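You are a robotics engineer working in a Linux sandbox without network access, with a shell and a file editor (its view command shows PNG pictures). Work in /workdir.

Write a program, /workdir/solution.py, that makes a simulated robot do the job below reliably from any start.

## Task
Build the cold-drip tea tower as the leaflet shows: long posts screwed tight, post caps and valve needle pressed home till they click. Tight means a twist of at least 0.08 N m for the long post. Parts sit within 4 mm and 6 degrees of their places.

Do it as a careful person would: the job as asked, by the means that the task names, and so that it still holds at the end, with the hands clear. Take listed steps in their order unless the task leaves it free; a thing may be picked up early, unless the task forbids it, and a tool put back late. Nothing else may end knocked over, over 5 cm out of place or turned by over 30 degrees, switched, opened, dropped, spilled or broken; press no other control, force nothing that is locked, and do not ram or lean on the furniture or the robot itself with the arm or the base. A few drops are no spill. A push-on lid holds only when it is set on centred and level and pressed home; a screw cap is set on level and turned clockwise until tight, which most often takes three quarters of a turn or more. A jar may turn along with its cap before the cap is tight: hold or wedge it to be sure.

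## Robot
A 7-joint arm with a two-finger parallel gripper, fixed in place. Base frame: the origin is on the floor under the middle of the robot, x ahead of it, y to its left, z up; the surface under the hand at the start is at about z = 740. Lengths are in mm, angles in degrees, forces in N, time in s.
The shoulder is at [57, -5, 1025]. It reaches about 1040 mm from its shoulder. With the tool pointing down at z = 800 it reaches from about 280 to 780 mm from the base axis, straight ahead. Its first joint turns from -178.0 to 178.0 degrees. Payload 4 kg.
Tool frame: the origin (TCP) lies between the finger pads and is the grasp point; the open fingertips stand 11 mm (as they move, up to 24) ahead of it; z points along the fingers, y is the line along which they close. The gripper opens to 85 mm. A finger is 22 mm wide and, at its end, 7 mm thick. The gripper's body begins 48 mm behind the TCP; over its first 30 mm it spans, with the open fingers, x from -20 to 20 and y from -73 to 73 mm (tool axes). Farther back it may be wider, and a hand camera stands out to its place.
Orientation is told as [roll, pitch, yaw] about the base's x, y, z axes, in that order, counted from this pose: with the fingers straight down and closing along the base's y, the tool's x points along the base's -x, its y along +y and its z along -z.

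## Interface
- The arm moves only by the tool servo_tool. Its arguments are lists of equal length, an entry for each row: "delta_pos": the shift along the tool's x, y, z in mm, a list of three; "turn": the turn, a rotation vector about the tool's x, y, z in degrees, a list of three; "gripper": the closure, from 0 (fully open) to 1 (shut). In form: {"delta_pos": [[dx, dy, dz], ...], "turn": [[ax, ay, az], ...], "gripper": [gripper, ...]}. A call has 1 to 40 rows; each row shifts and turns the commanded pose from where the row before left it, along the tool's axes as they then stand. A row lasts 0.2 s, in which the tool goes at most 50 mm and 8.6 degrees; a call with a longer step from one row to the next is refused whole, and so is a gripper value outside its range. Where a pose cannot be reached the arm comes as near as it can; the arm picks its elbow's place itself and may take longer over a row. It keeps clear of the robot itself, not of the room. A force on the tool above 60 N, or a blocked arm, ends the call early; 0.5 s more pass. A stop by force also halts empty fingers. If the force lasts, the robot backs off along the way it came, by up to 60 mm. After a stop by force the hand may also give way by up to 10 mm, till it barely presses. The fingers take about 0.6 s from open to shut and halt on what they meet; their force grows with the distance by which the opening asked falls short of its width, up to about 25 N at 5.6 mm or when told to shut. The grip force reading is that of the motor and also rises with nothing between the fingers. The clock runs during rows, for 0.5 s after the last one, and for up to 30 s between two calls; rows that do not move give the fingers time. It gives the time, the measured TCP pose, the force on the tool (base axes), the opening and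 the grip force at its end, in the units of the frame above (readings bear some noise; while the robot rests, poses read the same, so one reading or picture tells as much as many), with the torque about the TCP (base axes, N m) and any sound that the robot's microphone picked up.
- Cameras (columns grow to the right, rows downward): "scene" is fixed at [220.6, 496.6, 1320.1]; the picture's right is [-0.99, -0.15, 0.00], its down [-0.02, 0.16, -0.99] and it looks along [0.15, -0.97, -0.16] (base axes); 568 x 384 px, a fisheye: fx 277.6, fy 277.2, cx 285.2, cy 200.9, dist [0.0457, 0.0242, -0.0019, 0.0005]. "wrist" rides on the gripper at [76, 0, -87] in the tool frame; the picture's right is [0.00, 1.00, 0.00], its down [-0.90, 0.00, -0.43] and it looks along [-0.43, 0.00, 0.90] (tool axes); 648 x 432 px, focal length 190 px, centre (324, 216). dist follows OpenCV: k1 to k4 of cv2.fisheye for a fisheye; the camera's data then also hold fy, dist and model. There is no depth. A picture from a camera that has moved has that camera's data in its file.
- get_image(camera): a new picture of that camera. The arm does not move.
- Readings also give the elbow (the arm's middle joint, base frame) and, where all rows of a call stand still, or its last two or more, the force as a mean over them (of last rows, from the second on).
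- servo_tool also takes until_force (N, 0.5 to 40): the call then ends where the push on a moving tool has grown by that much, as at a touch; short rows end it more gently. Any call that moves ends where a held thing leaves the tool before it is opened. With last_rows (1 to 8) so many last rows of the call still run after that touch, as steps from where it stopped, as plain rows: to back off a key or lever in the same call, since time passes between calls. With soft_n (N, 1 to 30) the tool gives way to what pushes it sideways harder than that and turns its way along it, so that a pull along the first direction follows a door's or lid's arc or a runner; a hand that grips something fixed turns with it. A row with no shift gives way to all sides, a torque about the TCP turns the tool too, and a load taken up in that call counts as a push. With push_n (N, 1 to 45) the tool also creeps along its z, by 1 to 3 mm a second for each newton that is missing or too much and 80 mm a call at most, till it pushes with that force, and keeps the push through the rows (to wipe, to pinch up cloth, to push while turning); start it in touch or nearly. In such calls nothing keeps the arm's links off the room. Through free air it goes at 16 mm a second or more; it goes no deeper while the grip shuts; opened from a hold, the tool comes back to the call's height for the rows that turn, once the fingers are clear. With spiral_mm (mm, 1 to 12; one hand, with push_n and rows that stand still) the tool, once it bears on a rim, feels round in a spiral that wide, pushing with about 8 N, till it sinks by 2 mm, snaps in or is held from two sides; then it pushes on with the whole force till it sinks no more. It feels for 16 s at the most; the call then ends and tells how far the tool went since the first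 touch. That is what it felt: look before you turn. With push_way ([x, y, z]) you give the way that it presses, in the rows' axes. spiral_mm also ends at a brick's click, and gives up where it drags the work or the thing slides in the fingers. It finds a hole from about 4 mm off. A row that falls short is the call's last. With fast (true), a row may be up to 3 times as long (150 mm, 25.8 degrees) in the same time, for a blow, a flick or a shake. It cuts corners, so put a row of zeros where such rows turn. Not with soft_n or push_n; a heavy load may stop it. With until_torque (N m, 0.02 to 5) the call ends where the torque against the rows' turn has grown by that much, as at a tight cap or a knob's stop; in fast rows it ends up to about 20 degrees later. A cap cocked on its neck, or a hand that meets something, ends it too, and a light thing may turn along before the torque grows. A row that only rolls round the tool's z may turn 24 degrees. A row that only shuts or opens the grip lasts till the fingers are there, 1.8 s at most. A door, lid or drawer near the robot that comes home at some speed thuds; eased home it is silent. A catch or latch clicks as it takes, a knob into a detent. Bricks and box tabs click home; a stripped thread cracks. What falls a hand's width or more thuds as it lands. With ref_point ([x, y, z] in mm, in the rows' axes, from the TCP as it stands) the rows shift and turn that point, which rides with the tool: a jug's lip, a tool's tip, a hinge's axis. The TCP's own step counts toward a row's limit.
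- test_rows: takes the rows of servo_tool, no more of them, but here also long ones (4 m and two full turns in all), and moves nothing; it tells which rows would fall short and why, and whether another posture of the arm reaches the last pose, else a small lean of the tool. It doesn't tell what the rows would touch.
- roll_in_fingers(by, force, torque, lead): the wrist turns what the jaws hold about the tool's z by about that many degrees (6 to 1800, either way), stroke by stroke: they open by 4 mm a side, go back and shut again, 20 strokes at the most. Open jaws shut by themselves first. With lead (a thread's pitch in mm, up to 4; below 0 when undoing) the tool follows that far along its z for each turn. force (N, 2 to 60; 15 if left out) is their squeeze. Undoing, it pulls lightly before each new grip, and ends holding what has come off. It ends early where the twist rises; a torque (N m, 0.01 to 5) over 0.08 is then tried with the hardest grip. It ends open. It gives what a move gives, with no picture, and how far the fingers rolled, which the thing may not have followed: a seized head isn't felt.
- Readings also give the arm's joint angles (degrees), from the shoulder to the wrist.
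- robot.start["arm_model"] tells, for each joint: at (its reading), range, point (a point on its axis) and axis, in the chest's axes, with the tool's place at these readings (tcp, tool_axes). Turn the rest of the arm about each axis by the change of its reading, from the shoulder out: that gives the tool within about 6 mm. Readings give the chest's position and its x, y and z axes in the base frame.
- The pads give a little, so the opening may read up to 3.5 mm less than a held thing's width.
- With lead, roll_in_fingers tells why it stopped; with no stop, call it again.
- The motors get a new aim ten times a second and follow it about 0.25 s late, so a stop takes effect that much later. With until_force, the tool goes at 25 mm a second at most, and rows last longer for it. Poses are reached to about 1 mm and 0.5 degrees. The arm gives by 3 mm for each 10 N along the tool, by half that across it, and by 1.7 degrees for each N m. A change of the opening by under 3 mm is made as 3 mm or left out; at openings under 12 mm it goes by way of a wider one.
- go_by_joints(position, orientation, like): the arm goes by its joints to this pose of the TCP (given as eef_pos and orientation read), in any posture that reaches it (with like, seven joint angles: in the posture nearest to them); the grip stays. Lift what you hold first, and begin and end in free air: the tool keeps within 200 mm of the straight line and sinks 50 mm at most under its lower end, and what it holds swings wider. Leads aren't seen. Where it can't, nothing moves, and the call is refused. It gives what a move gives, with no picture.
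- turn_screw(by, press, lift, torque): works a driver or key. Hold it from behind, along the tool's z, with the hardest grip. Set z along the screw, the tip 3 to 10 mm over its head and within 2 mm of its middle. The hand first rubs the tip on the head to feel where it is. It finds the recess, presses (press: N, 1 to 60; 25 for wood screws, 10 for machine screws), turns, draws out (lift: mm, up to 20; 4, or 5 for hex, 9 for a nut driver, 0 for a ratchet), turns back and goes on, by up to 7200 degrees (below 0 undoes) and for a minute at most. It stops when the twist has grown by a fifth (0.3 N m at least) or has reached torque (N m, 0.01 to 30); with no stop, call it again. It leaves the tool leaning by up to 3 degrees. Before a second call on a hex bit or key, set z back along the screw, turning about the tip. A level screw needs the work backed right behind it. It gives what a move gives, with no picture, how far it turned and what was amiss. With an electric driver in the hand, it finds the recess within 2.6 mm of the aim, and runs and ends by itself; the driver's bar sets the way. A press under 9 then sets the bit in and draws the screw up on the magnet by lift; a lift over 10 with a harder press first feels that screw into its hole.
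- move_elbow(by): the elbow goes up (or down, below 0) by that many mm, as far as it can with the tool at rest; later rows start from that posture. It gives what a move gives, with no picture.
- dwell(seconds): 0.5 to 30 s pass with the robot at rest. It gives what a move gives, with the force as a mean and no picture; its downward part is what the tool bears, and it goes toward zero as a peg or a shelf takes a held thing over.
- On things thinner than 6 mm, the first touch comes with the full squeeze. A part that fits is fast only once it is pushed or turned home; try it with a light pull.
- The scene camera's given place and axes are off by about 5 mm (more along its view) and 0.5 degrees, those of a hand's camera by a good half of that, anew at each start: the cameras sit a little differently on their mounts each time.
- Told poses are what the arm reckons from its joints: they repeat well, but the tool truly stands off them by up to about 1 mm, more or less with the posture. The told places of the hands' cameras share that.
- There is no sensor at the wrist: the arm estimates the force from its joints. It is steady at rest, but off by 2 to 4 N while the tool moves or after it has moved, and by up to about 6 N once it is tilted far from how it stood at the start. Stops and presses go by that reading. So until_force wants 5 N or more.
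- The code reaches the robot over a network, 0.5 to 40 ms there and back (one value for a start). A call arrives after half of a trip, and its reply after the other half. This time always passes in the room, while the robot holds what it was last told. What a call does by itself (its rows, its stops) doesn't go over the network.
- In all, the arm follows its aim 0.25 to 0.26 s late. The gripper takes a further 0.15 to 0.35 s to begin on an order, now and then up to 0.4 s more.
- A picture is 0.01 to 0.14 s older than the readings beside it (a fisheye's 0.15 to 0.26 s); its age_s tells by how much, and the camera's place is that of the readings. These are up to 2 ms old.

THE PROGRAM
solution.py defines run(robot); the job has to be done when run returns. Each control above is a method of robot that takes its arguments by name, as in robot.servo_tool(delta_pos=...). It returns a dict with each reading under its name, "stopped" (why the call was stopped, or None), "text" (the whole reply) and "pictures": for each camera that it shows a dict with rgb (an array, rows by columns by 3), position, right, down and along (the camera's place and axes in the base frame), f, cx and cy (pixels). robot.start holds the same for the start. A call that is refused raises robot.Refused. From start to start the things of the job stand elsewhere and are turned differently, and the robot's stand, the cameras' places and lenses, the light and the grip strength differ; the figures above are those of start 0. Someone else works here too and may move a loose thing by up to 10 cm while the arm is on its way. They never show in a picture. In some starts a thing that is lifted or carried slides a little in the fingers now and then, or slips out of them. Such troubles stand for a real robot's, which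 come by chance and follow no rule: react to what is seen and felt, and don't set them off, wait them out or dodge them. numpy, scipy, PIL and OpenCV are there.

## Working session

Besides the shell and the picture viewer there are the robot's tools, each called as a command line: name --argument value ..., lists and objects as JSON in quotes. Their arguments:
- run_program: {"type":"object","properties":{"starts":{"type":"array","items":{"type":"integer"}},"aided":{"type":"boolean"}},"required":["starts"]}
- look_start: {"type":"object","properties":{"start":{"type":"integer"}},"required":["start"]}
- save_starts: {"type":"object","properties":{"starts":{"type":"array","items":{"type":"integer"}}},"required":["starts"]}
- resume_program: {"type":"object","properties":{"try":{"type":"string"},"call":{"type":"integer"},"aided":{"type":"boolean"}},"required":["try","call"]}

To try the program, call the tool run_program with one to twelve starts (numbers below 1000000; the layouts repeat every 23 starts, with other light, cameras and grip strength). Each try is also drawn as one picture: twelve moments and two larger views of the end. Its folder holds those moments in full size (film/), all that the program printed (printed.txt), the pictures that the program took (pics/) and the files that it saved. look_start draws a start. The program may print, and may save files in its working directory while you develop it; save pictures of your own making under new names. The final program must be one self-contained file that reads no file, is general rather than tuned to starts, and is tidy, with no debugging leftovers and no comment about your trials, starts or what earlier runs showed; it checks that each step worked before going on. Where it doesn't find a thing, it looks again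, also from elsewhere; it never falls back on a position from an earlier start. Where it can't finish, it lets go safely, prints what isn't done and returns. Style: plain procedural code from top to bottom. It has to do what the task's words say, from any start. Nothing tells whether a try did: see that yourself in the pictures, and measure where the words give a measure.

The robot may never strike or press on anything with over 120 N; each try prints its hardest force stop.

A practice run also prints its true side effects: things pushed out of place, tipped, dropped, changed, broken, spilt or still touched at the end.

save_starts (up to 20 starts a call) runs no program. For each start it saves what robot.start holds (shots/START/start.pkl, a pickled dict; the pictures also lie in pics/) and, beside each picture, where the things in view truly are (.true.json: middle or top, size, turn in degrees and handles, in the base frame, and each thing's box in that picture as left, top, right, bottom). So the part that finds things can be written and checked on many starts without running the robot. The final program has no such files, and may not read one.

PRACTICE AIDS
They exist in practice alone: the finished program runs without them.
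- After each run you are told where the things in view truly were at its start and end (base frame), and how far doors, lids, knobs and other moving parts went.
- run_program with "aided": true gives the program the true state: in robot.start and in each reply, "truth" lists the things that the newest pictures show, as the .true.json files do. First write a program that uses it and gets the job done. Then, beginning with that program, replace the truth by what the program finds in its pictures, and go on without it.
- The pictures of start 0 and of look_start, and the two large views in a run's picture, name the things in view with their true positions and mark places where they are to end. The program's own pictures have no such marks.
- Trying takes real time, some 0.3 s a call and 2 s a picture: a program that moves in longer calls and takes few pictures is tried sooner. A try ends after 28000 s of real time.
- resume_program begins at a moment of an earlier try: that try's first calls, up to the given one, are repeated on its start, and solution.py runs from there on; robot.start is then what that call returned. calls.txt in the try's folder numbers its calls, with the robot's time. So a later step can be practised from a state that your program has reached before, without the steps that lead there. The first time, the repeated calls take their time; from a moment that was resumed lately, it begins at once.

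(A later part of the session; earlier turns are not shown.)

```bash
cd /workdir; wc -l src/*.py; cat dev/build.py; cat dev/lint.py; ls runs | tail -5
```

```text
   124 src/a_head.py
   280 src/b_fit.py
   395 src/c_move.py
   316 src/d_find.py
   170 src/d_more.py
   204 src/e_look.py
   131 src/f_plan.py
   338 src/g_work.py
   308 src/h_run.py
  2266 total
# build.py [dev|final] [run step]
import sys,glob,pickle,zlib,base64,re
src=''.join(open(f).read() for f in sorted(glob.glob('/workdir/src/*.py')))
if sys.argv[1]=='dev':
    dev=open('/workdir/dev/z_dev.py').read()
    if len(sys.argv)>2:
        b=open(glob.glob(f'/workdir/runs/{sys.argv[2]}*/ck_{int(sys.argv[3]):02d}.pkl')[0],'rb').read()
        dev=dev.replace('RESUME = None','RESUME = %r'%base64.b64encode(zlib.compress(b)).decode());print('resume at call',pickle.loads(b)[0])
    import os
    if os.environ.get('DROP'): dev=dev.replace('DROP_STEPS = 0.0, 0, None','DROP_STEPS = '+os.environ['DROP'])
    if os.environ.get('EXTRA'): dev=dev.replace('pass  # EXTRA',os.environ['EXTRA'])
    src+=dev
else:
    src=src.replace("    if not restore():  # dev\n            straighten_arm()\n            survey()","    straighten_arm()\n        survey()")
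    src=''.join(l for l in src.splitlines(True) if not l.rstrip().endswith('# dev') and not l.lstrip().startswith('note('))
compile(src,'solution.py','exec')
open('/workdir/solution.py','w').write(src)
import ast,sys,re,builtins
s=open(sys.argv[1]).read();t=ast.parse(s)
loads=[n.id for n in ast.walk(t) if isinstance(n,ast.Name) and isinstance(n.ctx,ast.Load)]
top=set(dir(builtins))
for n in t.body:
    names=[n.name] if isinstance(n,(ast.FunctionDef,ast.ClassDef)) else [a.asname or a.name for a in n.names] if isinstance(n,(ast.Import,ast.ImportFrom)) else [x.id for x in ast.walk(n) if isinstance(x,ast.Name) and isinstance(x.ctx,ast.Store)]
    for k in names:
        if k in top and isinstance(n,ast.FunctionDef): print('twice',k)
        top.add(k)
        if k not in loads and k!='run': print('unused top',k)
for f in t.body:
    if isinstance(f,ast.FunctionDef):
        st={x.id for x in ast.walk(f) if isinstance(x,ast.Name) and isinstance(x.ctx,ast.Store)}|{a.arg for x in ast.walk(f) if isinstance(x,ast.arguments) for a in x.args+([x.vararg] if x.vararg else [])+([x.kwarg] if x.kwarg else [])}|{x.name for x in ast.walk(f) if isinstance(x,(ast.FunctionDef,ast.ExceptHandler)) and x is not f and x.name}
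        ld={x.id for x in ast.walk(f) if isinstance(x,ast.Name) and isinstance(x.ctx,ast.Load)}
        if st-ld-{'_'}: print(f.name,'unused',st-ld-{'_'})
        if ld-st-top: print(f.name,'UNDEFINED',ld-st-top)
print(len(s.splitlines()),'lines; longest',sorted(map(len,s.splitlines()))[-5:],'over 130:',sum(len(l)>130 for l in s.splitlines()))
print([l for l in s.splitlines() if re.search(r'note\(|dev|truth|pickle|open\(',l)])
065_start172
065_start173
065_start174
065_start175
065_start176
```

```bash
cd /workdir; cat src/a_head.py src/b_fit.py
```

```text
"""Builds the cold-drip tea tower in the order of its leaflet.

Every part is known as a stack of round segments. The program finds the parts by colour and
outline in the wrist camera's pictures, measures each held part and its seat in the same picture,
lowers it under a force guard and looks at the result. Lengths are in mm, angles in degrees.
A pose is a 4 x 4 matrix; a part's origin is the middle of its foot and its z is its axis.
"""
import itertools
from functools import cache
from types import SimpleNamespace

import cv2
import numpy as np
from scipy.spatial.transform import Rotation

TABLE = 740.0
RACK_FLOOR, RACK_TOP, HOLDER_FLOOR = TABLE + 6, TABLE + 30, TABLE + 8
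UP = np.array([0.0, 0.0, 1.0])
POST_CIRCLE = 66.0
POST_PLACES = [(POST_CIRCLE * np.cos(a), POST_CIRCLE * np.sin(a)) for a in np.radians([90, 210, 330])]


def segment(z0, z1, r0, r1=None, bore=0.0, at=(0.0, 0.0)):
    """A round piece from height z0 (radius r0) to z1 (radius r1); without a radius it is a hole."""
    return SimpleNamespace(z0=z0, z1=z1, r0=r0, r1=r0 if r1 is None else r1, bore=bore, at=np.array(at))


def post(shoulder, top):
    return [segment(0, shoulder, 7.94), segment(shoulder, top - 2.3, 3.95), segment(top - 2.3, top, 3.95, 2.5)]


def plug(spigot, radius, bore):
    return [segment(0, 7.2, spigot), segment(7.2, 15.9, radius), segment(15.9, 17, radius, radius - 1, bore)]


SHAPES = {
    'base': [segment(3, 23.3, 94.5), segment(24, 29, 43, bore=39.9), segment(24, 24, 0, bore=39.9)]
            + [segment(24, 34.7, 2.7, at=place) for place in POST_PLACES],
    'ring': [segment(0, 15, 80, bore=26), segment(0, 0, 0, bore=26)]
            + [segment(0, 15, 0, bore=4.4, at=place) for place in POST_PLACES],
    'long post': post(134, 162),
    'short post': post(66, 91),
    'needle': [segment(0, 4, 2.3, 3.95), segment(4, 116, 3.95), segment(116, 118, 3.95, 2.9)],
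    'carafe': [segment(0, 31, 38), segment(31, 56, 38, 24), segment(56, 78, 24, bore=20.4)],
    'leaf glass': [segment(0, 9.5, 6.8), segment(9.5, 54, 24.8), segment(54, 72, 29.7, bore=21.5)],
    'water glass': [segment(0, 9.5, 6.8), segment(9.5, 40, 24.8), segment(40, 94, 29.7, bore=26)],
    'funnel': [segment(0, 7.2, 19.4), segment(7.2, 16.7, 26.85), segment(7.7, 7.7, 0, bore=4.8)],
    'spreader': plug(20.5, 28.6, 8.8),
    'lid': plug(24.8, 30.05, 8.35),
    'filter': [segment(0, 4, 18.5, 20.7), segment(4, 72, 3.9), segment(72, 74, 3.9, 2.5)],
    'ice grid': [segment(0, 4, 23, 25.1), segment(4, 64.7, 7.4), segment(64.7, 66, 7.4, 6.5, bore=4.4)],
    'cap': [segment(0, 12, 9.5), segment(12, 15.5, 9.5, 8.6), segment(15.5, 18.5, 8.6, 6.4), segment(18.5, 20.5, 6.4, 3)],
}
SHAPES['base marks'] = SHAPES['base'][3:]
SHAPES['ring marks'] = [segment(15, 15, 0, bore=4.4, at=place) for place in POST_PLACES]
POSTS = ('long post', 'short post')
RACKED = (*POSTS, 'needle')
DISCS = ('funnel', 'spreader', 'lid')
SPOUTED = ('leaf glass', 'water glass')
GLASSES = ('carafe', *SPOUTED)
SNUG = (*POSTS, 'ring', 'cap')

state = SimpleNamespace()


# ---------------------------------------------------------------- geometry

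def pose_of(position=(0, 0, 0), rotation=np.eye(3)):
    pose = np.eye(4)
    pose[:3, :3], pose[:3, 3] = rotation, position
    return pose


def turn_by(vector):
    return Rotation.from_rotvec(np.asarray(vector, float), degrees=True).as_matrix()


def turn_of(rotation):
    return Rotation.from_matrix(rotation).as_rotvec(degrees=True)


def standing(x, y, z=TABLE, yaw=0.0):
    return pose_of((x, y, z), turn_by([0, 0, yaw]))


def carried(pose, points):
    return np.asarray(points, float) @ pose[:3, :3].T + pose[:3, 3]


def shifted(pose, shift):
    return pose_of(shift) @ pose


def nudged(pose, step, frame):
    """The pose moved by step: a shift along the frame's axes and a turn about them."""
    return frame @ pose_of(step[:3], turn_by(step[3:])) @ np.linalg.inv(frame) @ pose


def unit(vectors):
    return vectors / (np.linalg.norm(vectors, axis=-1, keepdims=True) + 1e-12)


def lean_of(pose):
    return np.degrees(np.arccos(np.clip(pose[2, 2], -1, 1)))


def lean_to(direction):
    """The shortest turn, as a rotation vector, that takes the upright to a direction."""
    return unit(np.cross(UP, direction)) * np.degrees(np.arccos(np.clip(direction[2], -1, 1)))


def yaw_of(pose):
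    return np.degrees(np.arctan2(pose[1, 0], pose[0, 0]))


def wrapped(angle, period=360.0):
    return (angle + period / 2) % period - period / 2


def finger_reach(opening):
    """How far the fingertips stand ahead of the TCP."""
    return min(24.5, np.sqrt(57.15 ** 2 - (opening / 2 - 5.2) ** 2) - 32.3)


# ---------------------------------------------------------------- outlines in pictures

SLOPE_STEPS = 64  # gradients are kept as small whole numbers, with so many steps to the picture's noise


def view_of(picture, tool, opening):
    """A picture with its gradients and its camera's pose."""
    axes = np.stack([picture['right'], picture['down'], picture['along']], 1)
    told = pose_of(picture['position'], Rotation.from_matrix(axes).as_matrix())
    linear = cv2.GaussianBlur(picture['rgb'].astype(np.float32) ** 2 / 255, (0, 0), 0.6)
    light = cv2.GaussianBlur(linear, (0, 0), 8.0) + 15
    slope = [cv2.Scharr(linear, cv2.CV_32F, *axis) / 32 / light for axis in ((1, 0), (0, 1))]
    slope = [2.2 * s - 1.2 * s.mean(2, keepdims=True) for s in slope]  # hue tells more than shading does
    noise = max(float(np.median(np.linalg.norm(slope[0][:230], axis=2))), 0.014)
    slope = [np.clip(s * SLOPE_STEPS / noise, -25000, 25000).round().astype(np.int16) for s in slope]
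    view = SimpleNamespace(told=told, told_f=picture['f'], centre=np.array([picture['cx'], picture['cy']]) - 0.5,
                           image=picture['rgb'], slope=slope, tool=tool, opening=opening, masks={})
    correct_camera(view)
    return view


def correct_camera(view):
    view.camera = view.told @ pose_of(state.mount[:3], turn_by(state.mount[3:6]))
    view.f = view.told_f * (1 + state.mount[6] / 100)


def in_camera(view, points):
    return (points - view.camera[:3, 3]) @ view.camera[:3, :3]


def project(view, points):
    local = in_camera(view, points)
    return view.centre + view.f * local[..., :2] / np.maximum(local[..., 2:], 1.0)


def sample(image, pixels, how=cv2.INTER_LINEAR):
    grid = pixels.reshape(-1, pixels.shape[-2], 2).astype(np.float32)
    return cv2.remap(image, grid, None, how).reshape(pixels.shape[:-1] + image.shape[2:])


def behind_shape(points, eye, shape, pose, margin):
    """Which points a shape, grown by the margin, hides from the eye."""
    inverse = np.linalg.inv(pose)
    start = carried(inverse, points)
    way = carried(inverse, eye) - start + 1e-9
    hidden = np.zeros(len(points), bool)
    for piece in shape:
        if not piece.r0:
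            continue
        ends = (np.array([[piece.z0 - margin], [piece.z1 + margin]]) - start[:, 2]) / way[:, 2]
        first, last = np.clip(np.sort(ends, 0), 0, 1)
        side = start[:, :2] - piece.at
        nearest = np.clip(-(side * way[:, :2]).sum(1) / (way[:, :2] ** 2).sum(1), first, last)
        along = np.stack([nearest, first, last])
        radii = np.linalg.norm(side + along[..., None] * way[:, :2], axis=2)
        outside = np.interp(start[:, 2] + along * way[:, 2], [piece.z0, piece.z1], [piece.r0, piece.r1])
        hidden |= (last > first) & (radii < outside + margin).any(0) & (radii.max(0) > piece.bore - margin)
    return hidden


def gripper_boxes(opening):
    """Fingers, links and body as boxes (lowest corner, highest corner) in the tool's frame."""
    half, tip = opening / 2, finger_reach(opening)
    right = [((-11.5, half, tip - 38), (11.5, half + 8, tip + 0.5)),
             ((-9, half + 7, tip - 40), (9, half + 15, tip - 6)),
             ((-19, max(half - 6, 5), tip - 56), (19, half + 32, tip - 37)),
             ((-20, max(half / 2 - 4, 5), -60), (20, min(half + 50, 73), tip - 54)),
             ((-20, 20, -95), (20, 66 + half / 6, -48))]
    left = [((lo[0], -hi[1], lo[2]), (hi[0], -lo[1], hi[2])) for lo, hi in right]
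    return np.array(right + left + [((-20, -40, -100), (20, 40, -47)), ((-38, -38, -145), (38, 38, -99))], float)


def behind_gripper(view, points):
    """Which points the gripper hides; those that touch the pads count as hidden, since they lie in deep shade."""
    inverse = np.linalg.inv(view.tool)
    start = carried(inverse, points)[:, None, None]
    way = carried(inverse, view.camera[:3, 3]) - start + 1e-9
    ends = (gripper_boxes(view.opening - 2) - start) / way
    return (np.maximum(ends.min(2).max(2), 0) < np.minimum(ends.max(2).min(2), 1)).any(1)


def in_sight(view, points, covers=(), border=4):
    """Which points lie in the picture, hidden neither by the gripper nor by the covering (name, pose) pairs."""
    pixels = project(view, points)
    size = np.array(view.image.shape[1::-1])
    seen = (pixels > border).all(1) & (pixels < size - border).all(1) & (in_camera(view, points)[:, 2] > 20)
    seen &= ~behind_gripper(view, points)
    for name, pose in covers:
        seen &= ~behind_shape(points, view.camera[:3, 3], SHAPES[name], pose, 0.7)
    return seen


def outline(view, name, pose, covers=(), spacing=2.0):
    """The visible points of a part's rims and flanks, the outline's normals in the picture, and the points whose
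    motion they show. For a slim piece these lie on its axis, since its width tells nothing sure of its distance."""
    shape = SHAPES[name]
    eye = carried(np.linalg.inv(pose), view.camera[:3, 3])
    gap = spacing * np.linalg.norm(eye - [0, 0, shape[-1].z1 / 2]) / view.f
    middles, spokes, ways, rims = [], [], [], set()
    for piece in shape:
        for z, radius in ((piece.z0, piece.r0 or piece.bore), (piece.z1, piece.r1), (piece.z1, piece.bore)):
            if radius:
                rims.add((*piece.at, z, radius))
        if piece.r0 and piece.z1 - piece.z0 > 5:
            z = np.arange(piece.z0 + gap / 2, piece.z1, gap * (3 if piece.z1 - piece.z0 > 5 * piece.r0 else 1))
            flare = (piece.r1 - piece.r0) / (piece.z1 - piece.z0)
            side = eye[:2] - piece.at
            cosine = (piece.r0 + flare * (eye[2] - piece.z0)) / np.linalg.norm(side)
            if abs(cosine) < 0.98:
                for angle in np.arctan2(side[1], side[0]) + np.array([-1, 1]) * np.arccos(cosine):
                    out = np.array([np.cos(angle), np.sin(angle), 0])
                    middles.append(np.c_[np.tile(piece.at, (len(z), 1)), z])
                    spokes.append((piece.r0 + flare * (z[:, None] - piece.z0)) * out)
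                    ways.append(np.tile(flare * out + UP, (len(z), 1)))
    for x, y, z, radius in sorted(rims):
        angle = np.linspace(0, 2 * np.pi, int(np.clip(2 * np.pi * radius / gap, 16, 160)), endpoint=False)
        middles.append(np.tile([x, y, z], (len(angle), 1)))
        spokes.append(radius * np.c_[np.cos(angle), np.sin(angle), 0 * angle])
        ways.append(np.cross(UP, spokes[-1]))
    middles, spokes, ways = map(np.concatenate, (middles, spokes, ways))
    points = carried(pose, middles + spokes)
    movers = carried(pose, middles + spokes * (np.linalg.norm(spokes, axis=1, keepdims=True) > 10))
    seen = in_sight(view, points, covers)
    on_bore = np.isclose(np.linalg.norm(spokes, axis=1), shape[-1].bore)
    if name not in GLASSES:
        seen &= ~behind_shape(points, view.camera[:3, 3], shape, pose, -0.15) | on_bore & (name == 'funnel' and eye[2] > 40)
    if name in RACKED and pose[2, 2] > 0.9 and pose[2, 3] < RACK_FLOOR + 8:
        seen &= points[:, 2] > RACK_TOP
    if name in ('cap', 'lid', 'spreader'):  # rounded rims show only in the silhouette
        seen &= on_bore | ~behind_shape(2 * points - view.camera[:3, 3], view.camera[:3, 3], shape, pose, -0.3)
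    along = unit(project(view, points + 0.1 * unit(ways) @ pose[:3, :3].T) - project(view, points))[seen]
    return points[seen], np.stack([along[:, 1], -along[:, 0]], 1), movers[seen]


def edge_strength(view, pixels, normals, how=cv2.INTER_LINEAR):
    """The change of colour across the normals, in units of the picture's noise."""
    across = sum(sample(view.slope[k], pixels, how) * normals[..., k:k + 1] for k in (0, 1))
    return np.sqrt((across ** 2).sum(-1)) / SLOPE_STEPS


def nearest_edges(view, points, normals, window):
    """How far each outline point lies from the picture's edge along its normal, and that edge's weight."""
    offsets = np.arange(-window - 0.5, window + 0.51, 0.5)
    pixels = project(view, points)[:, None] + offsets[:, None] * normals[:, None]
    strength = edge_strength(view, pixels, normals[:, None], cv2.INTER_CUBIC)
    before, here, after = strength[:, :-2], strength[:, 1:-1], strength[:, 2:]
    merit = ((here >= before) & (here > after)) * np.sqrt(here) * np.exp(-0.5 * (offsets[1:-1] / window) ** 2)
    pick = np.arange(len(points)), merit.argmax(1)
    before, here, after = before[pick], here[pick], after[pick]
    distance = offsets[1:-1][pick[1]] + 0.25 * (after - before) / np.maximum(2 * here - before - after, 1e-6)
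    weight = (merit[pick] > 0) * np.clip((here - 1.5) / 4.0, 0, 1)
    return np.where(weight > 0, distance, 0.0), weight


def pixel_rates(view, points, normals, frame):
    """Pixels along the normals for each mm of shift and each degree of turn in the frame."""
    local = in_camera(view, points)
    rate = np.c_[normals, -(normals * local[:, :2]).sum(1) / local[:, 2]] * (view.f / local[:, 2:])
    rate = rate @ view.camera[:3, :3].T
    turning = np.radians(np.cross(points - frame[:3, 3], rate))
    return np.c_[rate @ frame[:3, :3], turning @ frame[:3, :3]]


def match_weights(distance, weight, window):
    """Weights that shut out edges far from the outline; neighbouring points count as partly one."""
    return 2.0 * weight / (1 + (distance / (0.3 * window + 0.05)) ** 2)


def fit_together(views, parts, spread, frame, covers=(), windows=(3, 2, 1.5, 1, 1), first=np.zeros(6)):
    """Moves the outlines of (name, pose) pairs as one body onto the pictures' edges, beginning at a first step.

    spread says how far the body may be off in the six ways of the frame (0: not at all).
    Gives the step in these six ways and the share of the outlines that lies on an edge.
    """
    stiffness = 1 / np.maximum(spread, 1e-3) ** 2
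    gone, drawn_at, share = first, np.inf, 0.0
    for window in windows:
        if abs(gone - drawn_at).max() > 0.7:
            drawn_at, undo = gone, np.linalg.inv(nudged(np.eye(4), gone, frame))
            lines = [(view, *outline(view, name, nudged(pose, gone, frame), [cover for cover in covers if cover[1] is not pose]))
                     for view in views for name, pose in parts]
            lines = [line for line in lines if len(line[1])]
        if sum(len(line[1]) for line in lines) < 12:
            return gone, 0.0
        since = nudged(undo, gone, frame)
        rate = np.concatenate([pixel_rates(view, carried(since, movers), normals, frame) for view, _, normals, movers in lines])
        distance, weight = np.hstack([nearest_edges(view, carried(since, points), normals, window) for view, points, normals, _ in lines])
        step = np.zeros(6)
        for _ in range(4):
            weighted = rate.T * match_weights(distance - rate @ step, weight, window)
            step = np.linalg.solve(weighted @ rate + np.diag(stiffness), weighted @ distance - stiffness * gone)
        gone = gone + step
        share = float(np.mean(np.minimum(2 * weight, 1) * (abs(distance - rate @ step) < 0.7)))
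    return gone, share


def step_between(pose, other, frame):
    move = np.linalg.inv(frame) @ other @ np.linalg.inv(pose) @ frame
    return np.r_[move[:3, 3], turn_of(move[:3, :3])]


def fit(views, name, pose, spread, frame=None, covers=(), windows=(3, 2, 1.5, 1, 1), first=None):
    """Fits one part that is expected at the pose, beginning there or at a first pose. Gives its pose and share."""
    frame = pose_of(pose[:3, 3]) if frame is None else frame
    first = step_between(pose, pose if first is None else first, frame)
    step, share = fit_together(views, [(name, pose)], np.array(spread, float), frame, covers, windows, first)
    return nudged(pose, step, frame), share


def outline_scores(views, name, pose, moves, covers=()):
    """How well the part's outline lies on edges after each of the moves (poses applied in the base frame)."""
    total, count = np.zeros(len(moves)), 0
    for view in views:
        points, normals, _ = outline(view, name, pose, covers, spacing=3.0)
        if len(points):
            moved = points @ moves[:, :3, :3].transpose(0, 2, 1) + moves[:, None, :3, 3]
            strength = edge_strength(view, project(view, moved), normals[None])
            total += (strength ** 2 / (strength ** 2 + 16)).sum(1)
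            count += len(points)
    return total / max(count, 30)


def grid_steps(ranges):
    """All steps that combine the given values; ranges maps one of the six ways to its values."""
    steps = np.zeros((int(np.prod([len(values) for values in ranges.values()])), 6))
    for way, values in zip(ranges, np.meshgrid(*ranges.values())):
        steps[:, way] = values.ravel()
    return steps


def moves_in(frame, steps):
    moves = np.tile(np.eye(4), (len(steps), 1, 1))
    moves[:, :3, :3], moves[:, :3, 3] = turn_by(steps[:, 3:]), steps[:, :3]
    return frame @ moves @ np.linalg.inv(frame)


def span(reach, step):
    return np.arange(-round(reach / step), round(reach / step) + 1) * step


def search(views, name, pose, ranges, frame=None, covers=()):
    """The pose on a grid round the given one whose outline lies best on edges, with its score."""
    moves = moves_in(pose_of(pose[:3, 3]) if frame is None else frame, grid_steps(ranges))
    scores = outline_scores(views, name, pose, moves, covers)
    return moves[scores.argmax()] @ pose, float(scores.max())


def calibrate(views, parts, sideways):
    """Finds the camera's true mount and focal length from standing parts; its sideways shift, which may be
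    as large as given, shows only in views from several sides."""
    names, poses = [name for name, _ in parts], [pose for _, pose in parts]
    spread = np.r_[sideways, 3, 3, 0.4, 0.4, 0.4, 0.7, np.full(3 * len(parts), 30)]
    for window in (6, 5, 4, 4, 3, 3, 2, 1.5, 1, 1):
        rates, distances, weights = [], [], []
        for view in views:
            for k, name in enumerate(names):
                points, normals, _ = outline(view, name, poses[k])
                if len(points):
                    rate = np.zeros((len(points), len(spread)))
                    rate[:, :6] = -pixel_rates(view, points, normals, view.camera)
                    rate[:, 6] = ((project(view, points) - view.centre) * normals).sum(1) / 100
                    rate[:, 7 + 3 * k:10 + 3 * k] = pixel_rates(view, points, normals, pose_of(poses[k][:3, 3]))[:, [0, 1, 5]]
                    distance, weight = nearest_edges(view, points, normals, window)
                    rates.append(rate)
                    distances.append(distance)
                    weights.append(weight)
        rate, distance, weight = map(np.concatenate, (rates, distances, weights))
        gone = np.r_[state.mount, np.zeros(3 * len(parts))]
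        step = np.zeros(len(spread))
        for _ in range(4):
            weighted = rate.T * match_weights(distance - rate @ step, weight, window)
            step = np.linalg.solve(weighted @ rate + np.diag(spread ** -2), weighted @ distance - gone / spread ** 2)
        state.mount = state.mount + step[:7]
        for k, (x, y, yaw) in enumerate(step[7:].reshape(-1, 3)):
            poses[k] = nudged(poses[k], np.array([x, y, 0, 0, 0, yaw]), pose_of(poses[k][:3, 3]))
        for view in views:
            correct_camera(view)
    return poses
```

```bash
cd /workdir; cat src/c_move.py
```

```text
# ---------------------------------------------------------------- room for the arm

SHOULDER = np.array([60.0, 0.0, 1024.8])
UPPER_ARM, FOREARM, HAND = 420.8, 314.3, 309.5
DOWN = np.diag([1.0, -1.0, -1.0])
UNTURNED = np.diag([-1.0, 1.0, -1.0])
CORNERS = np.array([(x, y, z) for x in (-1, 1) for y in (-1, 1) for z in (-1, 1)])
MOUNT = pose_of([76.35, 0, -86.0], np.array([[0, 1, 0], [-0.9026, 0, -0.4305], [-0.4305, 0, 0.9026]]).T)


class Trouble(Exception):
    """A step did not go as planned."""


def bearing(point):
    return np.degrees(np.arctan2(point[1], point[0] - SHOULDER[0]))


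def facing(point, turn=0.0, tilt=0.0):
    """The tool's axes over a point: turn 0 has the camera on the far side, tilt leans the fingers toward it."""
    return turn_by([0, 0, bearing(point) + turn]) @ DOWN @ turn_by([0, tilt, 0])


def arm_terms(tool):
    """A tool pose as bearing, radius, height, turn of the wrist and lean; these blend into smooth paths."""
    point = tool[:3, 3]
    rotation = turn_by([0, 0, -bearing(point)]) @ tool[:3, :3] @ DOWN
    lean = lean_to(rotation[:, 2])
    turn = yaw_of(turn_by(-lean) @ rotation)
    return np.r_[bearing(point), np.linalg.norm((point - SHOULDER)[:2]), point[2], turn, lean[:2]]


def tools_from(terms):
    terms = np.atleast_2d(terms)
    about = turn_by(terms[:, :1] * UP)
    tools = np.tile(np.eye(4), (len(terms), 1, 1))
    tools[:, :3, :3] = about @ turn_by(np.c_[terms[:, 4:], 0 * terms[:, 0]]) @ turn_by(terms[:, 3:4] * UP) @ DOWN
    tools[:, :3, 3] = about[:, :, 0] * terms[:, 1:2] + [SHOULDER[0], 0, 0] + terms[:, 2:3] * UP
    return tools


def arm_for(tools):
    """For each tool pose, with the elbow up: elbow, wrist, joint angles, and how much reach is to spare.

    Reach counts as used up also where the wrist gets nearly straight, since the arm then loses its sideways aim.
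    """
    wrist = tools[:, :3, 3] - HAND * tools[:, :3, 2]
    x, y, z = (wrist - SHOULDER).T
    far = np.linalg.norm(wrist - SHOULDER, axis=1)
    upper = np.arctan2(np.hypot(x, y), z) - np.arccos(np.clip((UPPER_ARM ** 2 - FOREARM ** 2 + far ** 2) / (2 * far * UPPER_ARM), -1, 1))
    bend = np.arccos(np.clip((far ** 2 - UPPER_ARM ** 2 - FOREARM ** 2) / (2 * UPPER_ARM * FOREARM), -1, 1))
    forearm = Rotation.from_euler('ZY', np.c_[np.arctan2(y, x), upper + bend]).as_matrix()
    hand = forearm.transpose(0, 2, 1) @ tools[:, :3, :3]
    joints = np.degrees(np.c_[np.arctan2(y, x), upper, 0 * x, bend, -np.arctan2(hand[:, 1, 2], hand[:, 0, 2]),
                              np.arccos(np.clip(hand[:, 2, 2], -1, 1)), np.arctan2(hand[:, 2, 1], hand[:, 2, 0])])
    straight = np.minimum(joints[:, 5] - 15, np.hypot(joints[:, 1], joints[:, 5]) - 30)
    spare = np.min([far - 255, 724 - far, 3 * (112 - joints[:, 5]), 3 * straight, 120 - abs(joints[:, 4]), 4 * (joints[:, 1] + 2)], axis=0)
    return SimpleNamespace(elbow=wrist - FOREARM * forearm[:, :, 2], wrist=wrist, joints=joints, spare=spare)


def box_points(low, high, gap):
    grid = np.stack(np.meshgrid(*[np.linspace(a, b, int((b - a) / gap) + 2) for a, b in zip(low, high)]), -1).reshape(-1, 3)
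    return grid[(np.isclose(grid, low) | np.isclose(grid, high)).any(1)]


@cache
def shape_points(name, gap=8.0):
    points = []
    for piece in SHAPES[name]:
        for z in np.linspace(piece.z0, piece.z1, int((piece.z1 - piece.z0) / gap) + 2 if piece.r0 else 0):
            radius = np.interp(z, [piece.z0, piece.z1], [piece.r0, piece.r1])
            angle = np.linspace(0, 2 * np.pi, int(2 * np.pi * radius / gap) + 6, endpoint=False)
            points.append(np.c_[piece.at + radius * np.c_[np.cos(angle), np.sin(angle)], z + 0 * angle])
    return np.concatenate(points)


@cache
def hand_points(opening, gap=9.0):
    """Points all over the hand and its camera, in the tool's frame."""
    boxes = list(gripper_boxes(opening)) + [((57, -17, -120), (102, 17, -79)), ((30, -9, -128), (70, 9, -97)),
                                            ((-61, -19, -122), (-28, 19, -79)), ((30, -47, -172), (85, 47, -140))]
    return np.concatenate([box_points(low, high, gap if high[2] > -85 else 1.6 * gap) for low, high in boxes])


def distance_to_shape(shape, points):
    x, y, z = np.moveaxis(points, -1, 0)
    nearest = np.full(z.shape, np.inf)
    for piece in shape:
        if piece.r0:
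            radius = np.hypot(x - piece.at[0], y - piece.at[1])
            side = radius - np.interp(z, [piece.z0, piece.z1], [piece.r0, piece.r1])
            side = np.maximum(side, piece.bore - radius) if piece.bore else side
            height = np.maximum(piece.z0 - z, z - piece.z1)
            nearest = np.minimum(nearest, np.hypot(np.maximum(side, 0), np.maximum(height, 0)) + np.minimum(np.maximum(side, height), 0))
    return nearest


def distance_to(thing, points):
    local = (points - thing.pose[:3, 3]) @ thing.pose[:3, :3]
    if thing.name not in SHAPES:
        beyond = abs(local) - thing.half_size
        return np.linalg.norm(np.maximum(beyond, 0), axis=-1) + np.minimum(beyond.max(-1), 0)
    return distance_to_shape(SHAPES[thing.name], local)


def bounds_of(thing):
    points = carried(thing.pose, shape_points(thing.name) if thing.name in SHAPES else CORNERS * thing.half_size)
    return points.min(0), points.max(0)


def room(tools, points, obstacles, enough=30.0):
    """The free room round the arm, and round the points that ride on the tool, at each of the tool's poses."""
    arm = arm_for(tools)
    ends = np.stack([np.tile(SHOULDER, (len(tools), 1)), arm.elbow, arm.wrist, tools[:, :3, 3] - 170 * tools[:, :3, 2]], 1)
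    along = np.linspace(0, 1, 12)[:, None]
    clouds = [((1 - along) * ends[:, k, None] + along * ends[:, k + 1, None], thickness) for k, thickness in enumerate((65, 60, 47))]
    clouds.append((points @ tools[:, :3, :3].transpose(0, 2, 1) + tools[:, None, :3, 3], 0))
    bounds = np.array([bounds_of(thing) for thing in obstacles]).reshape(-1, 2, 3)
    free = np.full(len(tools), enough)
    for cloud, thickness in clouds:
        axes = np.ascontiguousarray(cloud.reshape(-1, 3).T)
        lows, highs = bounds[:, 0] - enough - thickness, bounds[:, 1] + enough + thickness
        for k in np.flatnonzero(((lows < axes.max(1)) & (highs > axes.min(1))).all(1)):
            near = np.flatnonzero(((axes > lows[k, :, None]) & (axes < highs[k, :, None])).all(0))
            np.minimum.at(free, near // cloud.shape[1], distance_to(obstacles[k], axes[:, near].T) - thickness)
    return free


def missing():
    counts = {name: count - sum(thing.name == name for thing in state.things) for name, count in KIT.items()}
    return {name: count for name, count in counts.items() if count > 0}


def safe_height():
    """The height over which the hand clears all loose parts, also a missing one that stands on something."""
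    return TABLE + max([112] + [height_of(name) + 35 for name in missing()])


def obstacles_but(*spared):
    return [thing for thing in state.things + state.fixtures
            if thing is not state.held and not any(thing is other for other in spared)]


def blend(first, last, step=25.0):
    """Tool poses on the way between two sets of arm terms, about a step apart."""
    change = abs(last - first)
    length = max(np.linalg.norm([np.radians(change[0]) * max(first[1], last[1]), *change[1:3]]),
                 5.6 * (abs(last[0] + last[3] - first[0] - first[3]) + np.linalg.norm(change[4:])))
    return tools_from(np.linspace(first, last, int(length / step) + 2)[1:])


def raised(terms, height):
    """The terms at another height, drawn in or pushed out as far as the reach asks."""
    options = np.tile(terms, (61, 1))
    options[:, 1] += np.r_[0, np.outer(np.arange(5, 155, 5), [-1, 1]).ravel()]
    options[:, 2] = height
    return options[np.argmax(arm_for(tools_from(options)).spare > 0)]


def riding_points():
    """Points all over the hand and its load, in the tool's frame."""
    points = hand_points(state.opening, 14.0)
    return np.r_[points, carried(state.in_hand, shape_points(state.held.name, 12.0))] if state.held else points


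def plan_route(start, goal):
    """Up, across and down, no higher than it takes to keep the hand and its load well clear."""
    points, obstacles = riding_points(), obstacles_but() + state.maybe_there
    ends = room(tools_from([start, goal]), points, obstacles)
    if ends[1] < 2: note('  tight goal', ends)  # dev
    if ends[1] < -3:
        raise Trouble('something stands where the hand should go')
    least_spare = min(-8, arm_for(tools_from(start)).spare[0] - 3)

    def clear(first, last, wanted):
        tools = blend(first, last)
        return arm_for(tools).spare.min() > least_spare and room(tools, points, obstacles).min() >= wanted

    def high(terms):
        return carried(tools_from(terms)[0], points)[:, 2].min() > safe_height() - 4

    def straight_up(terms, wanted):
        stops = [terms]
        for height in np.arange(terms[2] + 30, 1280, 30):
            higher = raised(terms, height)
            if not clear(stops[-1], higher, wanted):
                break
            stops.append(higher)
        return stops

    def aslant(terms, wanted):
        random = np.random.default_rng(0)
        options = terms + random.uniform([-16, -150, 30, 0, 0, 0], [16, 150, 280, 0, 0, 0], (80, 6))
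        options[:, 4:] *= random.uniform(0, 1, (80, 1))
        return list(itertools.islice((option for option in options if high(option) and clear(terms, option, wanted)), 6))

    for wanted, straight in ((25, True), (12, True), (12, False), (4, True), (4, False)):
        stops = []
        for terms, free in zip((start, goal), ends):
            least = min(wanted, free - 1.5)
            above = straight_up(terms, least)[int(free < wanted):] + ([] if straight else aslant(terms, least))
            stops.append(list(filter(high, above)))
        pairs = [(a, b) for a in stops[0] for b in stops[1] if abs(a[2] - b[2]) <= 15 or a is stops[0][0] or b is stops[1][0] or not straight]
        for first, last in sorted(pairs, key=lambda pair: pair[0][2] + pair[1][2])[:150]:
            if clear(first, last, wanted):
                return [start, first, last, goal]
    raise Trouble('there is no clear way for the arm')


# ---------------------------------------------------------------- moving

def take(reply):
    state.reply = reply
    rotation = Rotation.from_euler('xyz', reply['orientation'], degrees=True).as_matrix() @ UNTURNED
    state.tool = pose_of(reply['eef_pos'], rotation)
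    state.opening = reply['gripper_width']
    state.fast |= any('heard' in line and 'snap' in line for line in reply['text'].splitlines())
    heard(reply)  # dev
    return reply


def held_pose():
    return state.tool @ state.in_hand


def release():
    part = state.held
    part.pose, state.held = held_pose(), None
    set_opening(max(GRIPS[part.name][1] + 8, state.opening + 6))
    return part


def forget(thing):
    """Marks a thing as missing; the search for it will begin where it was last."""
    state.things = [other for other in state.things if other is not thing]
    state.last_seen = thing.pose


def check_hold(width):
    """Checks that the fingers still hold the part at the width that they had; a post may have slid down to its pin.

    After a slip the fingers open, since the part may have come to stand between them.
    """
    part = state.held
    if 'left the tool' in (state.reply['stopped'] or '') or state.opening < 3:
        forget(release())
        raise Trouble(f'the {part.name} slipped out of the fingers')
    if state.opening < width - 4:
        tips = carried(np.linalg.inv(state.in_hand), finger_reach(width) * UP)[2]
        slides = [piece.z0 + 2 - tips for piece in SHAPES[part.name] if piece.z0 > tips and 2 * piece.r0 < state.opening + 3]
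        state.in_hand = state.in_hand @ pose_of(-min(slides, default=0) * UP)
        note('NOTE slid to', state.opening)


def follow(tools, settle=0, **guard):
    """Takes the tool through the poses, one row each. Tells whether it got to the end without a stop."""
    tools = np.array([state.tool, *tools] + [tools[-1]] * settle)
    steps = np.linalg.inv(tools[:-1]) @ tools[1:]
    for first in range(0, len(steps), 40):
        rows, width = steps[first:first + 40], state.opening
        reply = take(state.robot.servo_tool(delta_pos=rows[:, :3, 3].tolist(), turn=turn_of(rows[:, :3, :3]).tolist(),
                                            gripper=[state.closure] * len(rows), **guard))
        if state.held:
            check_hold(width)
        if reply['stopped']:
            return False
    return True


def line_to(goal, step):
    shift, turn = goal[:3, 3] - state.tool[:3, 3], turn_of(goal[:3, :3] @ state.tool[:3, :3].T)
    count = int(max(np.linalg.norm(shift) / step, np.linalg.norm(turn) / min(8, step))) + 1
    return [pose_of(state.tool[:3, 3] + part * shift, turn_by(part * turn) @ state.tool[:3, :3])
            for part in np.linspace(0, 1, count + 1)[1:]]


def follow_far(tools, **guard):
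    """Follows a long way. The elbow is put up where it swings so far aside that it comes low or a joint might swing over."""
    nearly_straight = arm_for(np.array(tools)).joints[:, 5].min() < 33
    rows = 5 if nearly_straight else 7 if min(lean_of(tool) for tool in tools) < 150 else len(tools)
    for first in range(0, len(tools), rows):
        if not follow(tools[first:first + rows], settle=1, **guard):
            return False
        aside = arm_for(state.tool[None]).elbow[0] - state.reply['elbow']
        joints = state.reply['joint angles']
        allowed = 40 if joints[5] < 26 else 100 if state.reply['elbow'][2] < 1230 or abs(joints[2]) > 45 else np.inf
        if np.linalg.norm(aside) > allowed:
            take(state.robot.move_elbow(by=aside[2] + 10))
            note('  elbow', aside, arm_for(state.tool[None]).elbow[0] - state.reply['elbow'], joints, state.reply['joint angles'])
    return True


def go_through(tools):
    """Moves through free air; once the arm has bumped into something, it feels its way for the rest of the step."""
    if not follow_far(tools, **({'until_force': 15} if state.bumped else {})):
        state.bumped = True
        raise Trouble('the arm was stopped: ' + state.reply['stopped'])
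    if np.linalg.norm((state.tool - tools[-1])[:3, 3]) > 20:
        raise Trouble('the arm fell short of its goal')


def move(goal, step=20.0):
    go_through(line_to(goal, step))


def move_by(shift, step=20.0):
    move(shifted(state.tool, shift), step)


def feel_to(goal, force=6.0, step=1.5):
    """Moves slowly toward the goal till the tool meets something. Tells whether it did."""
    return not follow(line_to(goal, step), until_force=force)


def go_by_joints(tool, like=None):
    """Goes to the pose in a posture like the given one, or else in the posture that all plans assume."""
    orientation = Rotation.from_matrix(tool[:3, :3] @ UNTURNED).as_euler('xyz', degrees=True)
    like = like or arm_for(tool[None]).joints[0].tolist()
    take(state.robot.go_by_joints(position=tool[:3, 3].tolist(), orientation=orientation.tolist(), like=like))
    if state.held:
        check_hold(state.opening)


def route_to(goal):
    """The tool's poses along a clear way to the goal."""
    start = arm_terms(state.tool)
    last_joint = state.reply['joint angles'][6]
    start[3] = last_joint + wrapped(start[3] - last_joint)
    stops = plan_route(start, arm_terms(goal))
    return [tool for first, last in zip(stops, stops[1:]) if first is not last
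            for tool in blend(first, last, 30.0 if state.held else 44.0)]


def untwist_arm():
    """Brings back a shoulder or wrist that has swung over to its other side.

    High up, with the upper arm upright and the hand almost in line with the forearm, both turn round within little room.
    """
    note('UNTWIST', state.reply['joint angles'])
    drawn_in, ahead, bent_down, bent_up = tools_from([[bearing(state.tool[:3, 3]), 400, 1200, 0, 0, 0], [0, 400, 1200, 0, 0, 0],
                                                      [0, 620, 1240, 0, 0, -63], [0, 645, 1400, 0, 0, -95]])
    follow(route_to(drawn_in)[:40])
    try:
        for tool in (drawn_in, bent_down):
            go_by_joints(tool, state.reply['joint angles'])
        tool, bend = (bent_down, 15) if state.reply['joint angles'][5] > 0 else (bent_up, -15)
        go_by_joints(tool, [0, 5, 0, 96, 0, bend, 0])
    except state.robot.Refused as refusal:
        print('Trouble:', refusal)
    move(ahead)


def travel(goal, opening=None):
    """Goes to the goal by a clear way, and there opens the fingers if asked."""
    if state.reply['joint angles'][1] < -8 or state.reply['joint angles'][5] < 0:
        untwist_arm()
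    go_through(route_to(goal))
    if opening is not None:
        set_opening(opening)


def set_opening(opening):
    state.closure = float(np.clip(1 - opening / 85, 0, 1))
    follow([state.tool])


def look():
    """A picture from the wrist; the camera's place also tells the tool's more finely than the readings do."""
    view = view_of(state.robot.get_image(camera='wrist')['pictures']['wrist'], None, state.opening)
    view.tool = state.tool = view.told @ np.linalg.inv(MOUNT)
    return view


def box(name, pose, half_size):
    return SimpleNamespace(name=name, pose=pose, half_size=np.array(half_size, float))


def begin_step(done):
    """A step's part is fast once it has clicked or been screwed down."""
    state.done, state.setbacks, state.fast, state.bumped = done, 0, False, False


def begin(robot):
    state.robot, state.mount, state.closure = robot, np.zeros(7), 0.0
    state.things, state.first_views, state.maybe_there, state.held = [], [], [], None
    begin_step(0)
    state.fixtures = [box('table', pose_of([600, 0, TABLE - 50]), [2000, 2000, 50])]
    take(robot.start)


def straighten_arm():
    """Brings the arm into the posture that all plans assume: elbow up and last joint in the middle of its range."""
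    move_by([0, 0, max(1050 - state.tool[2, 3], 0)])
    take(state.robot.move_elbow(by=300))
    go_by_joints(tools_from(raised(arm_terms(state.tool) * [1, 1, 1, 0, 0, 0], 1050))[0])
```

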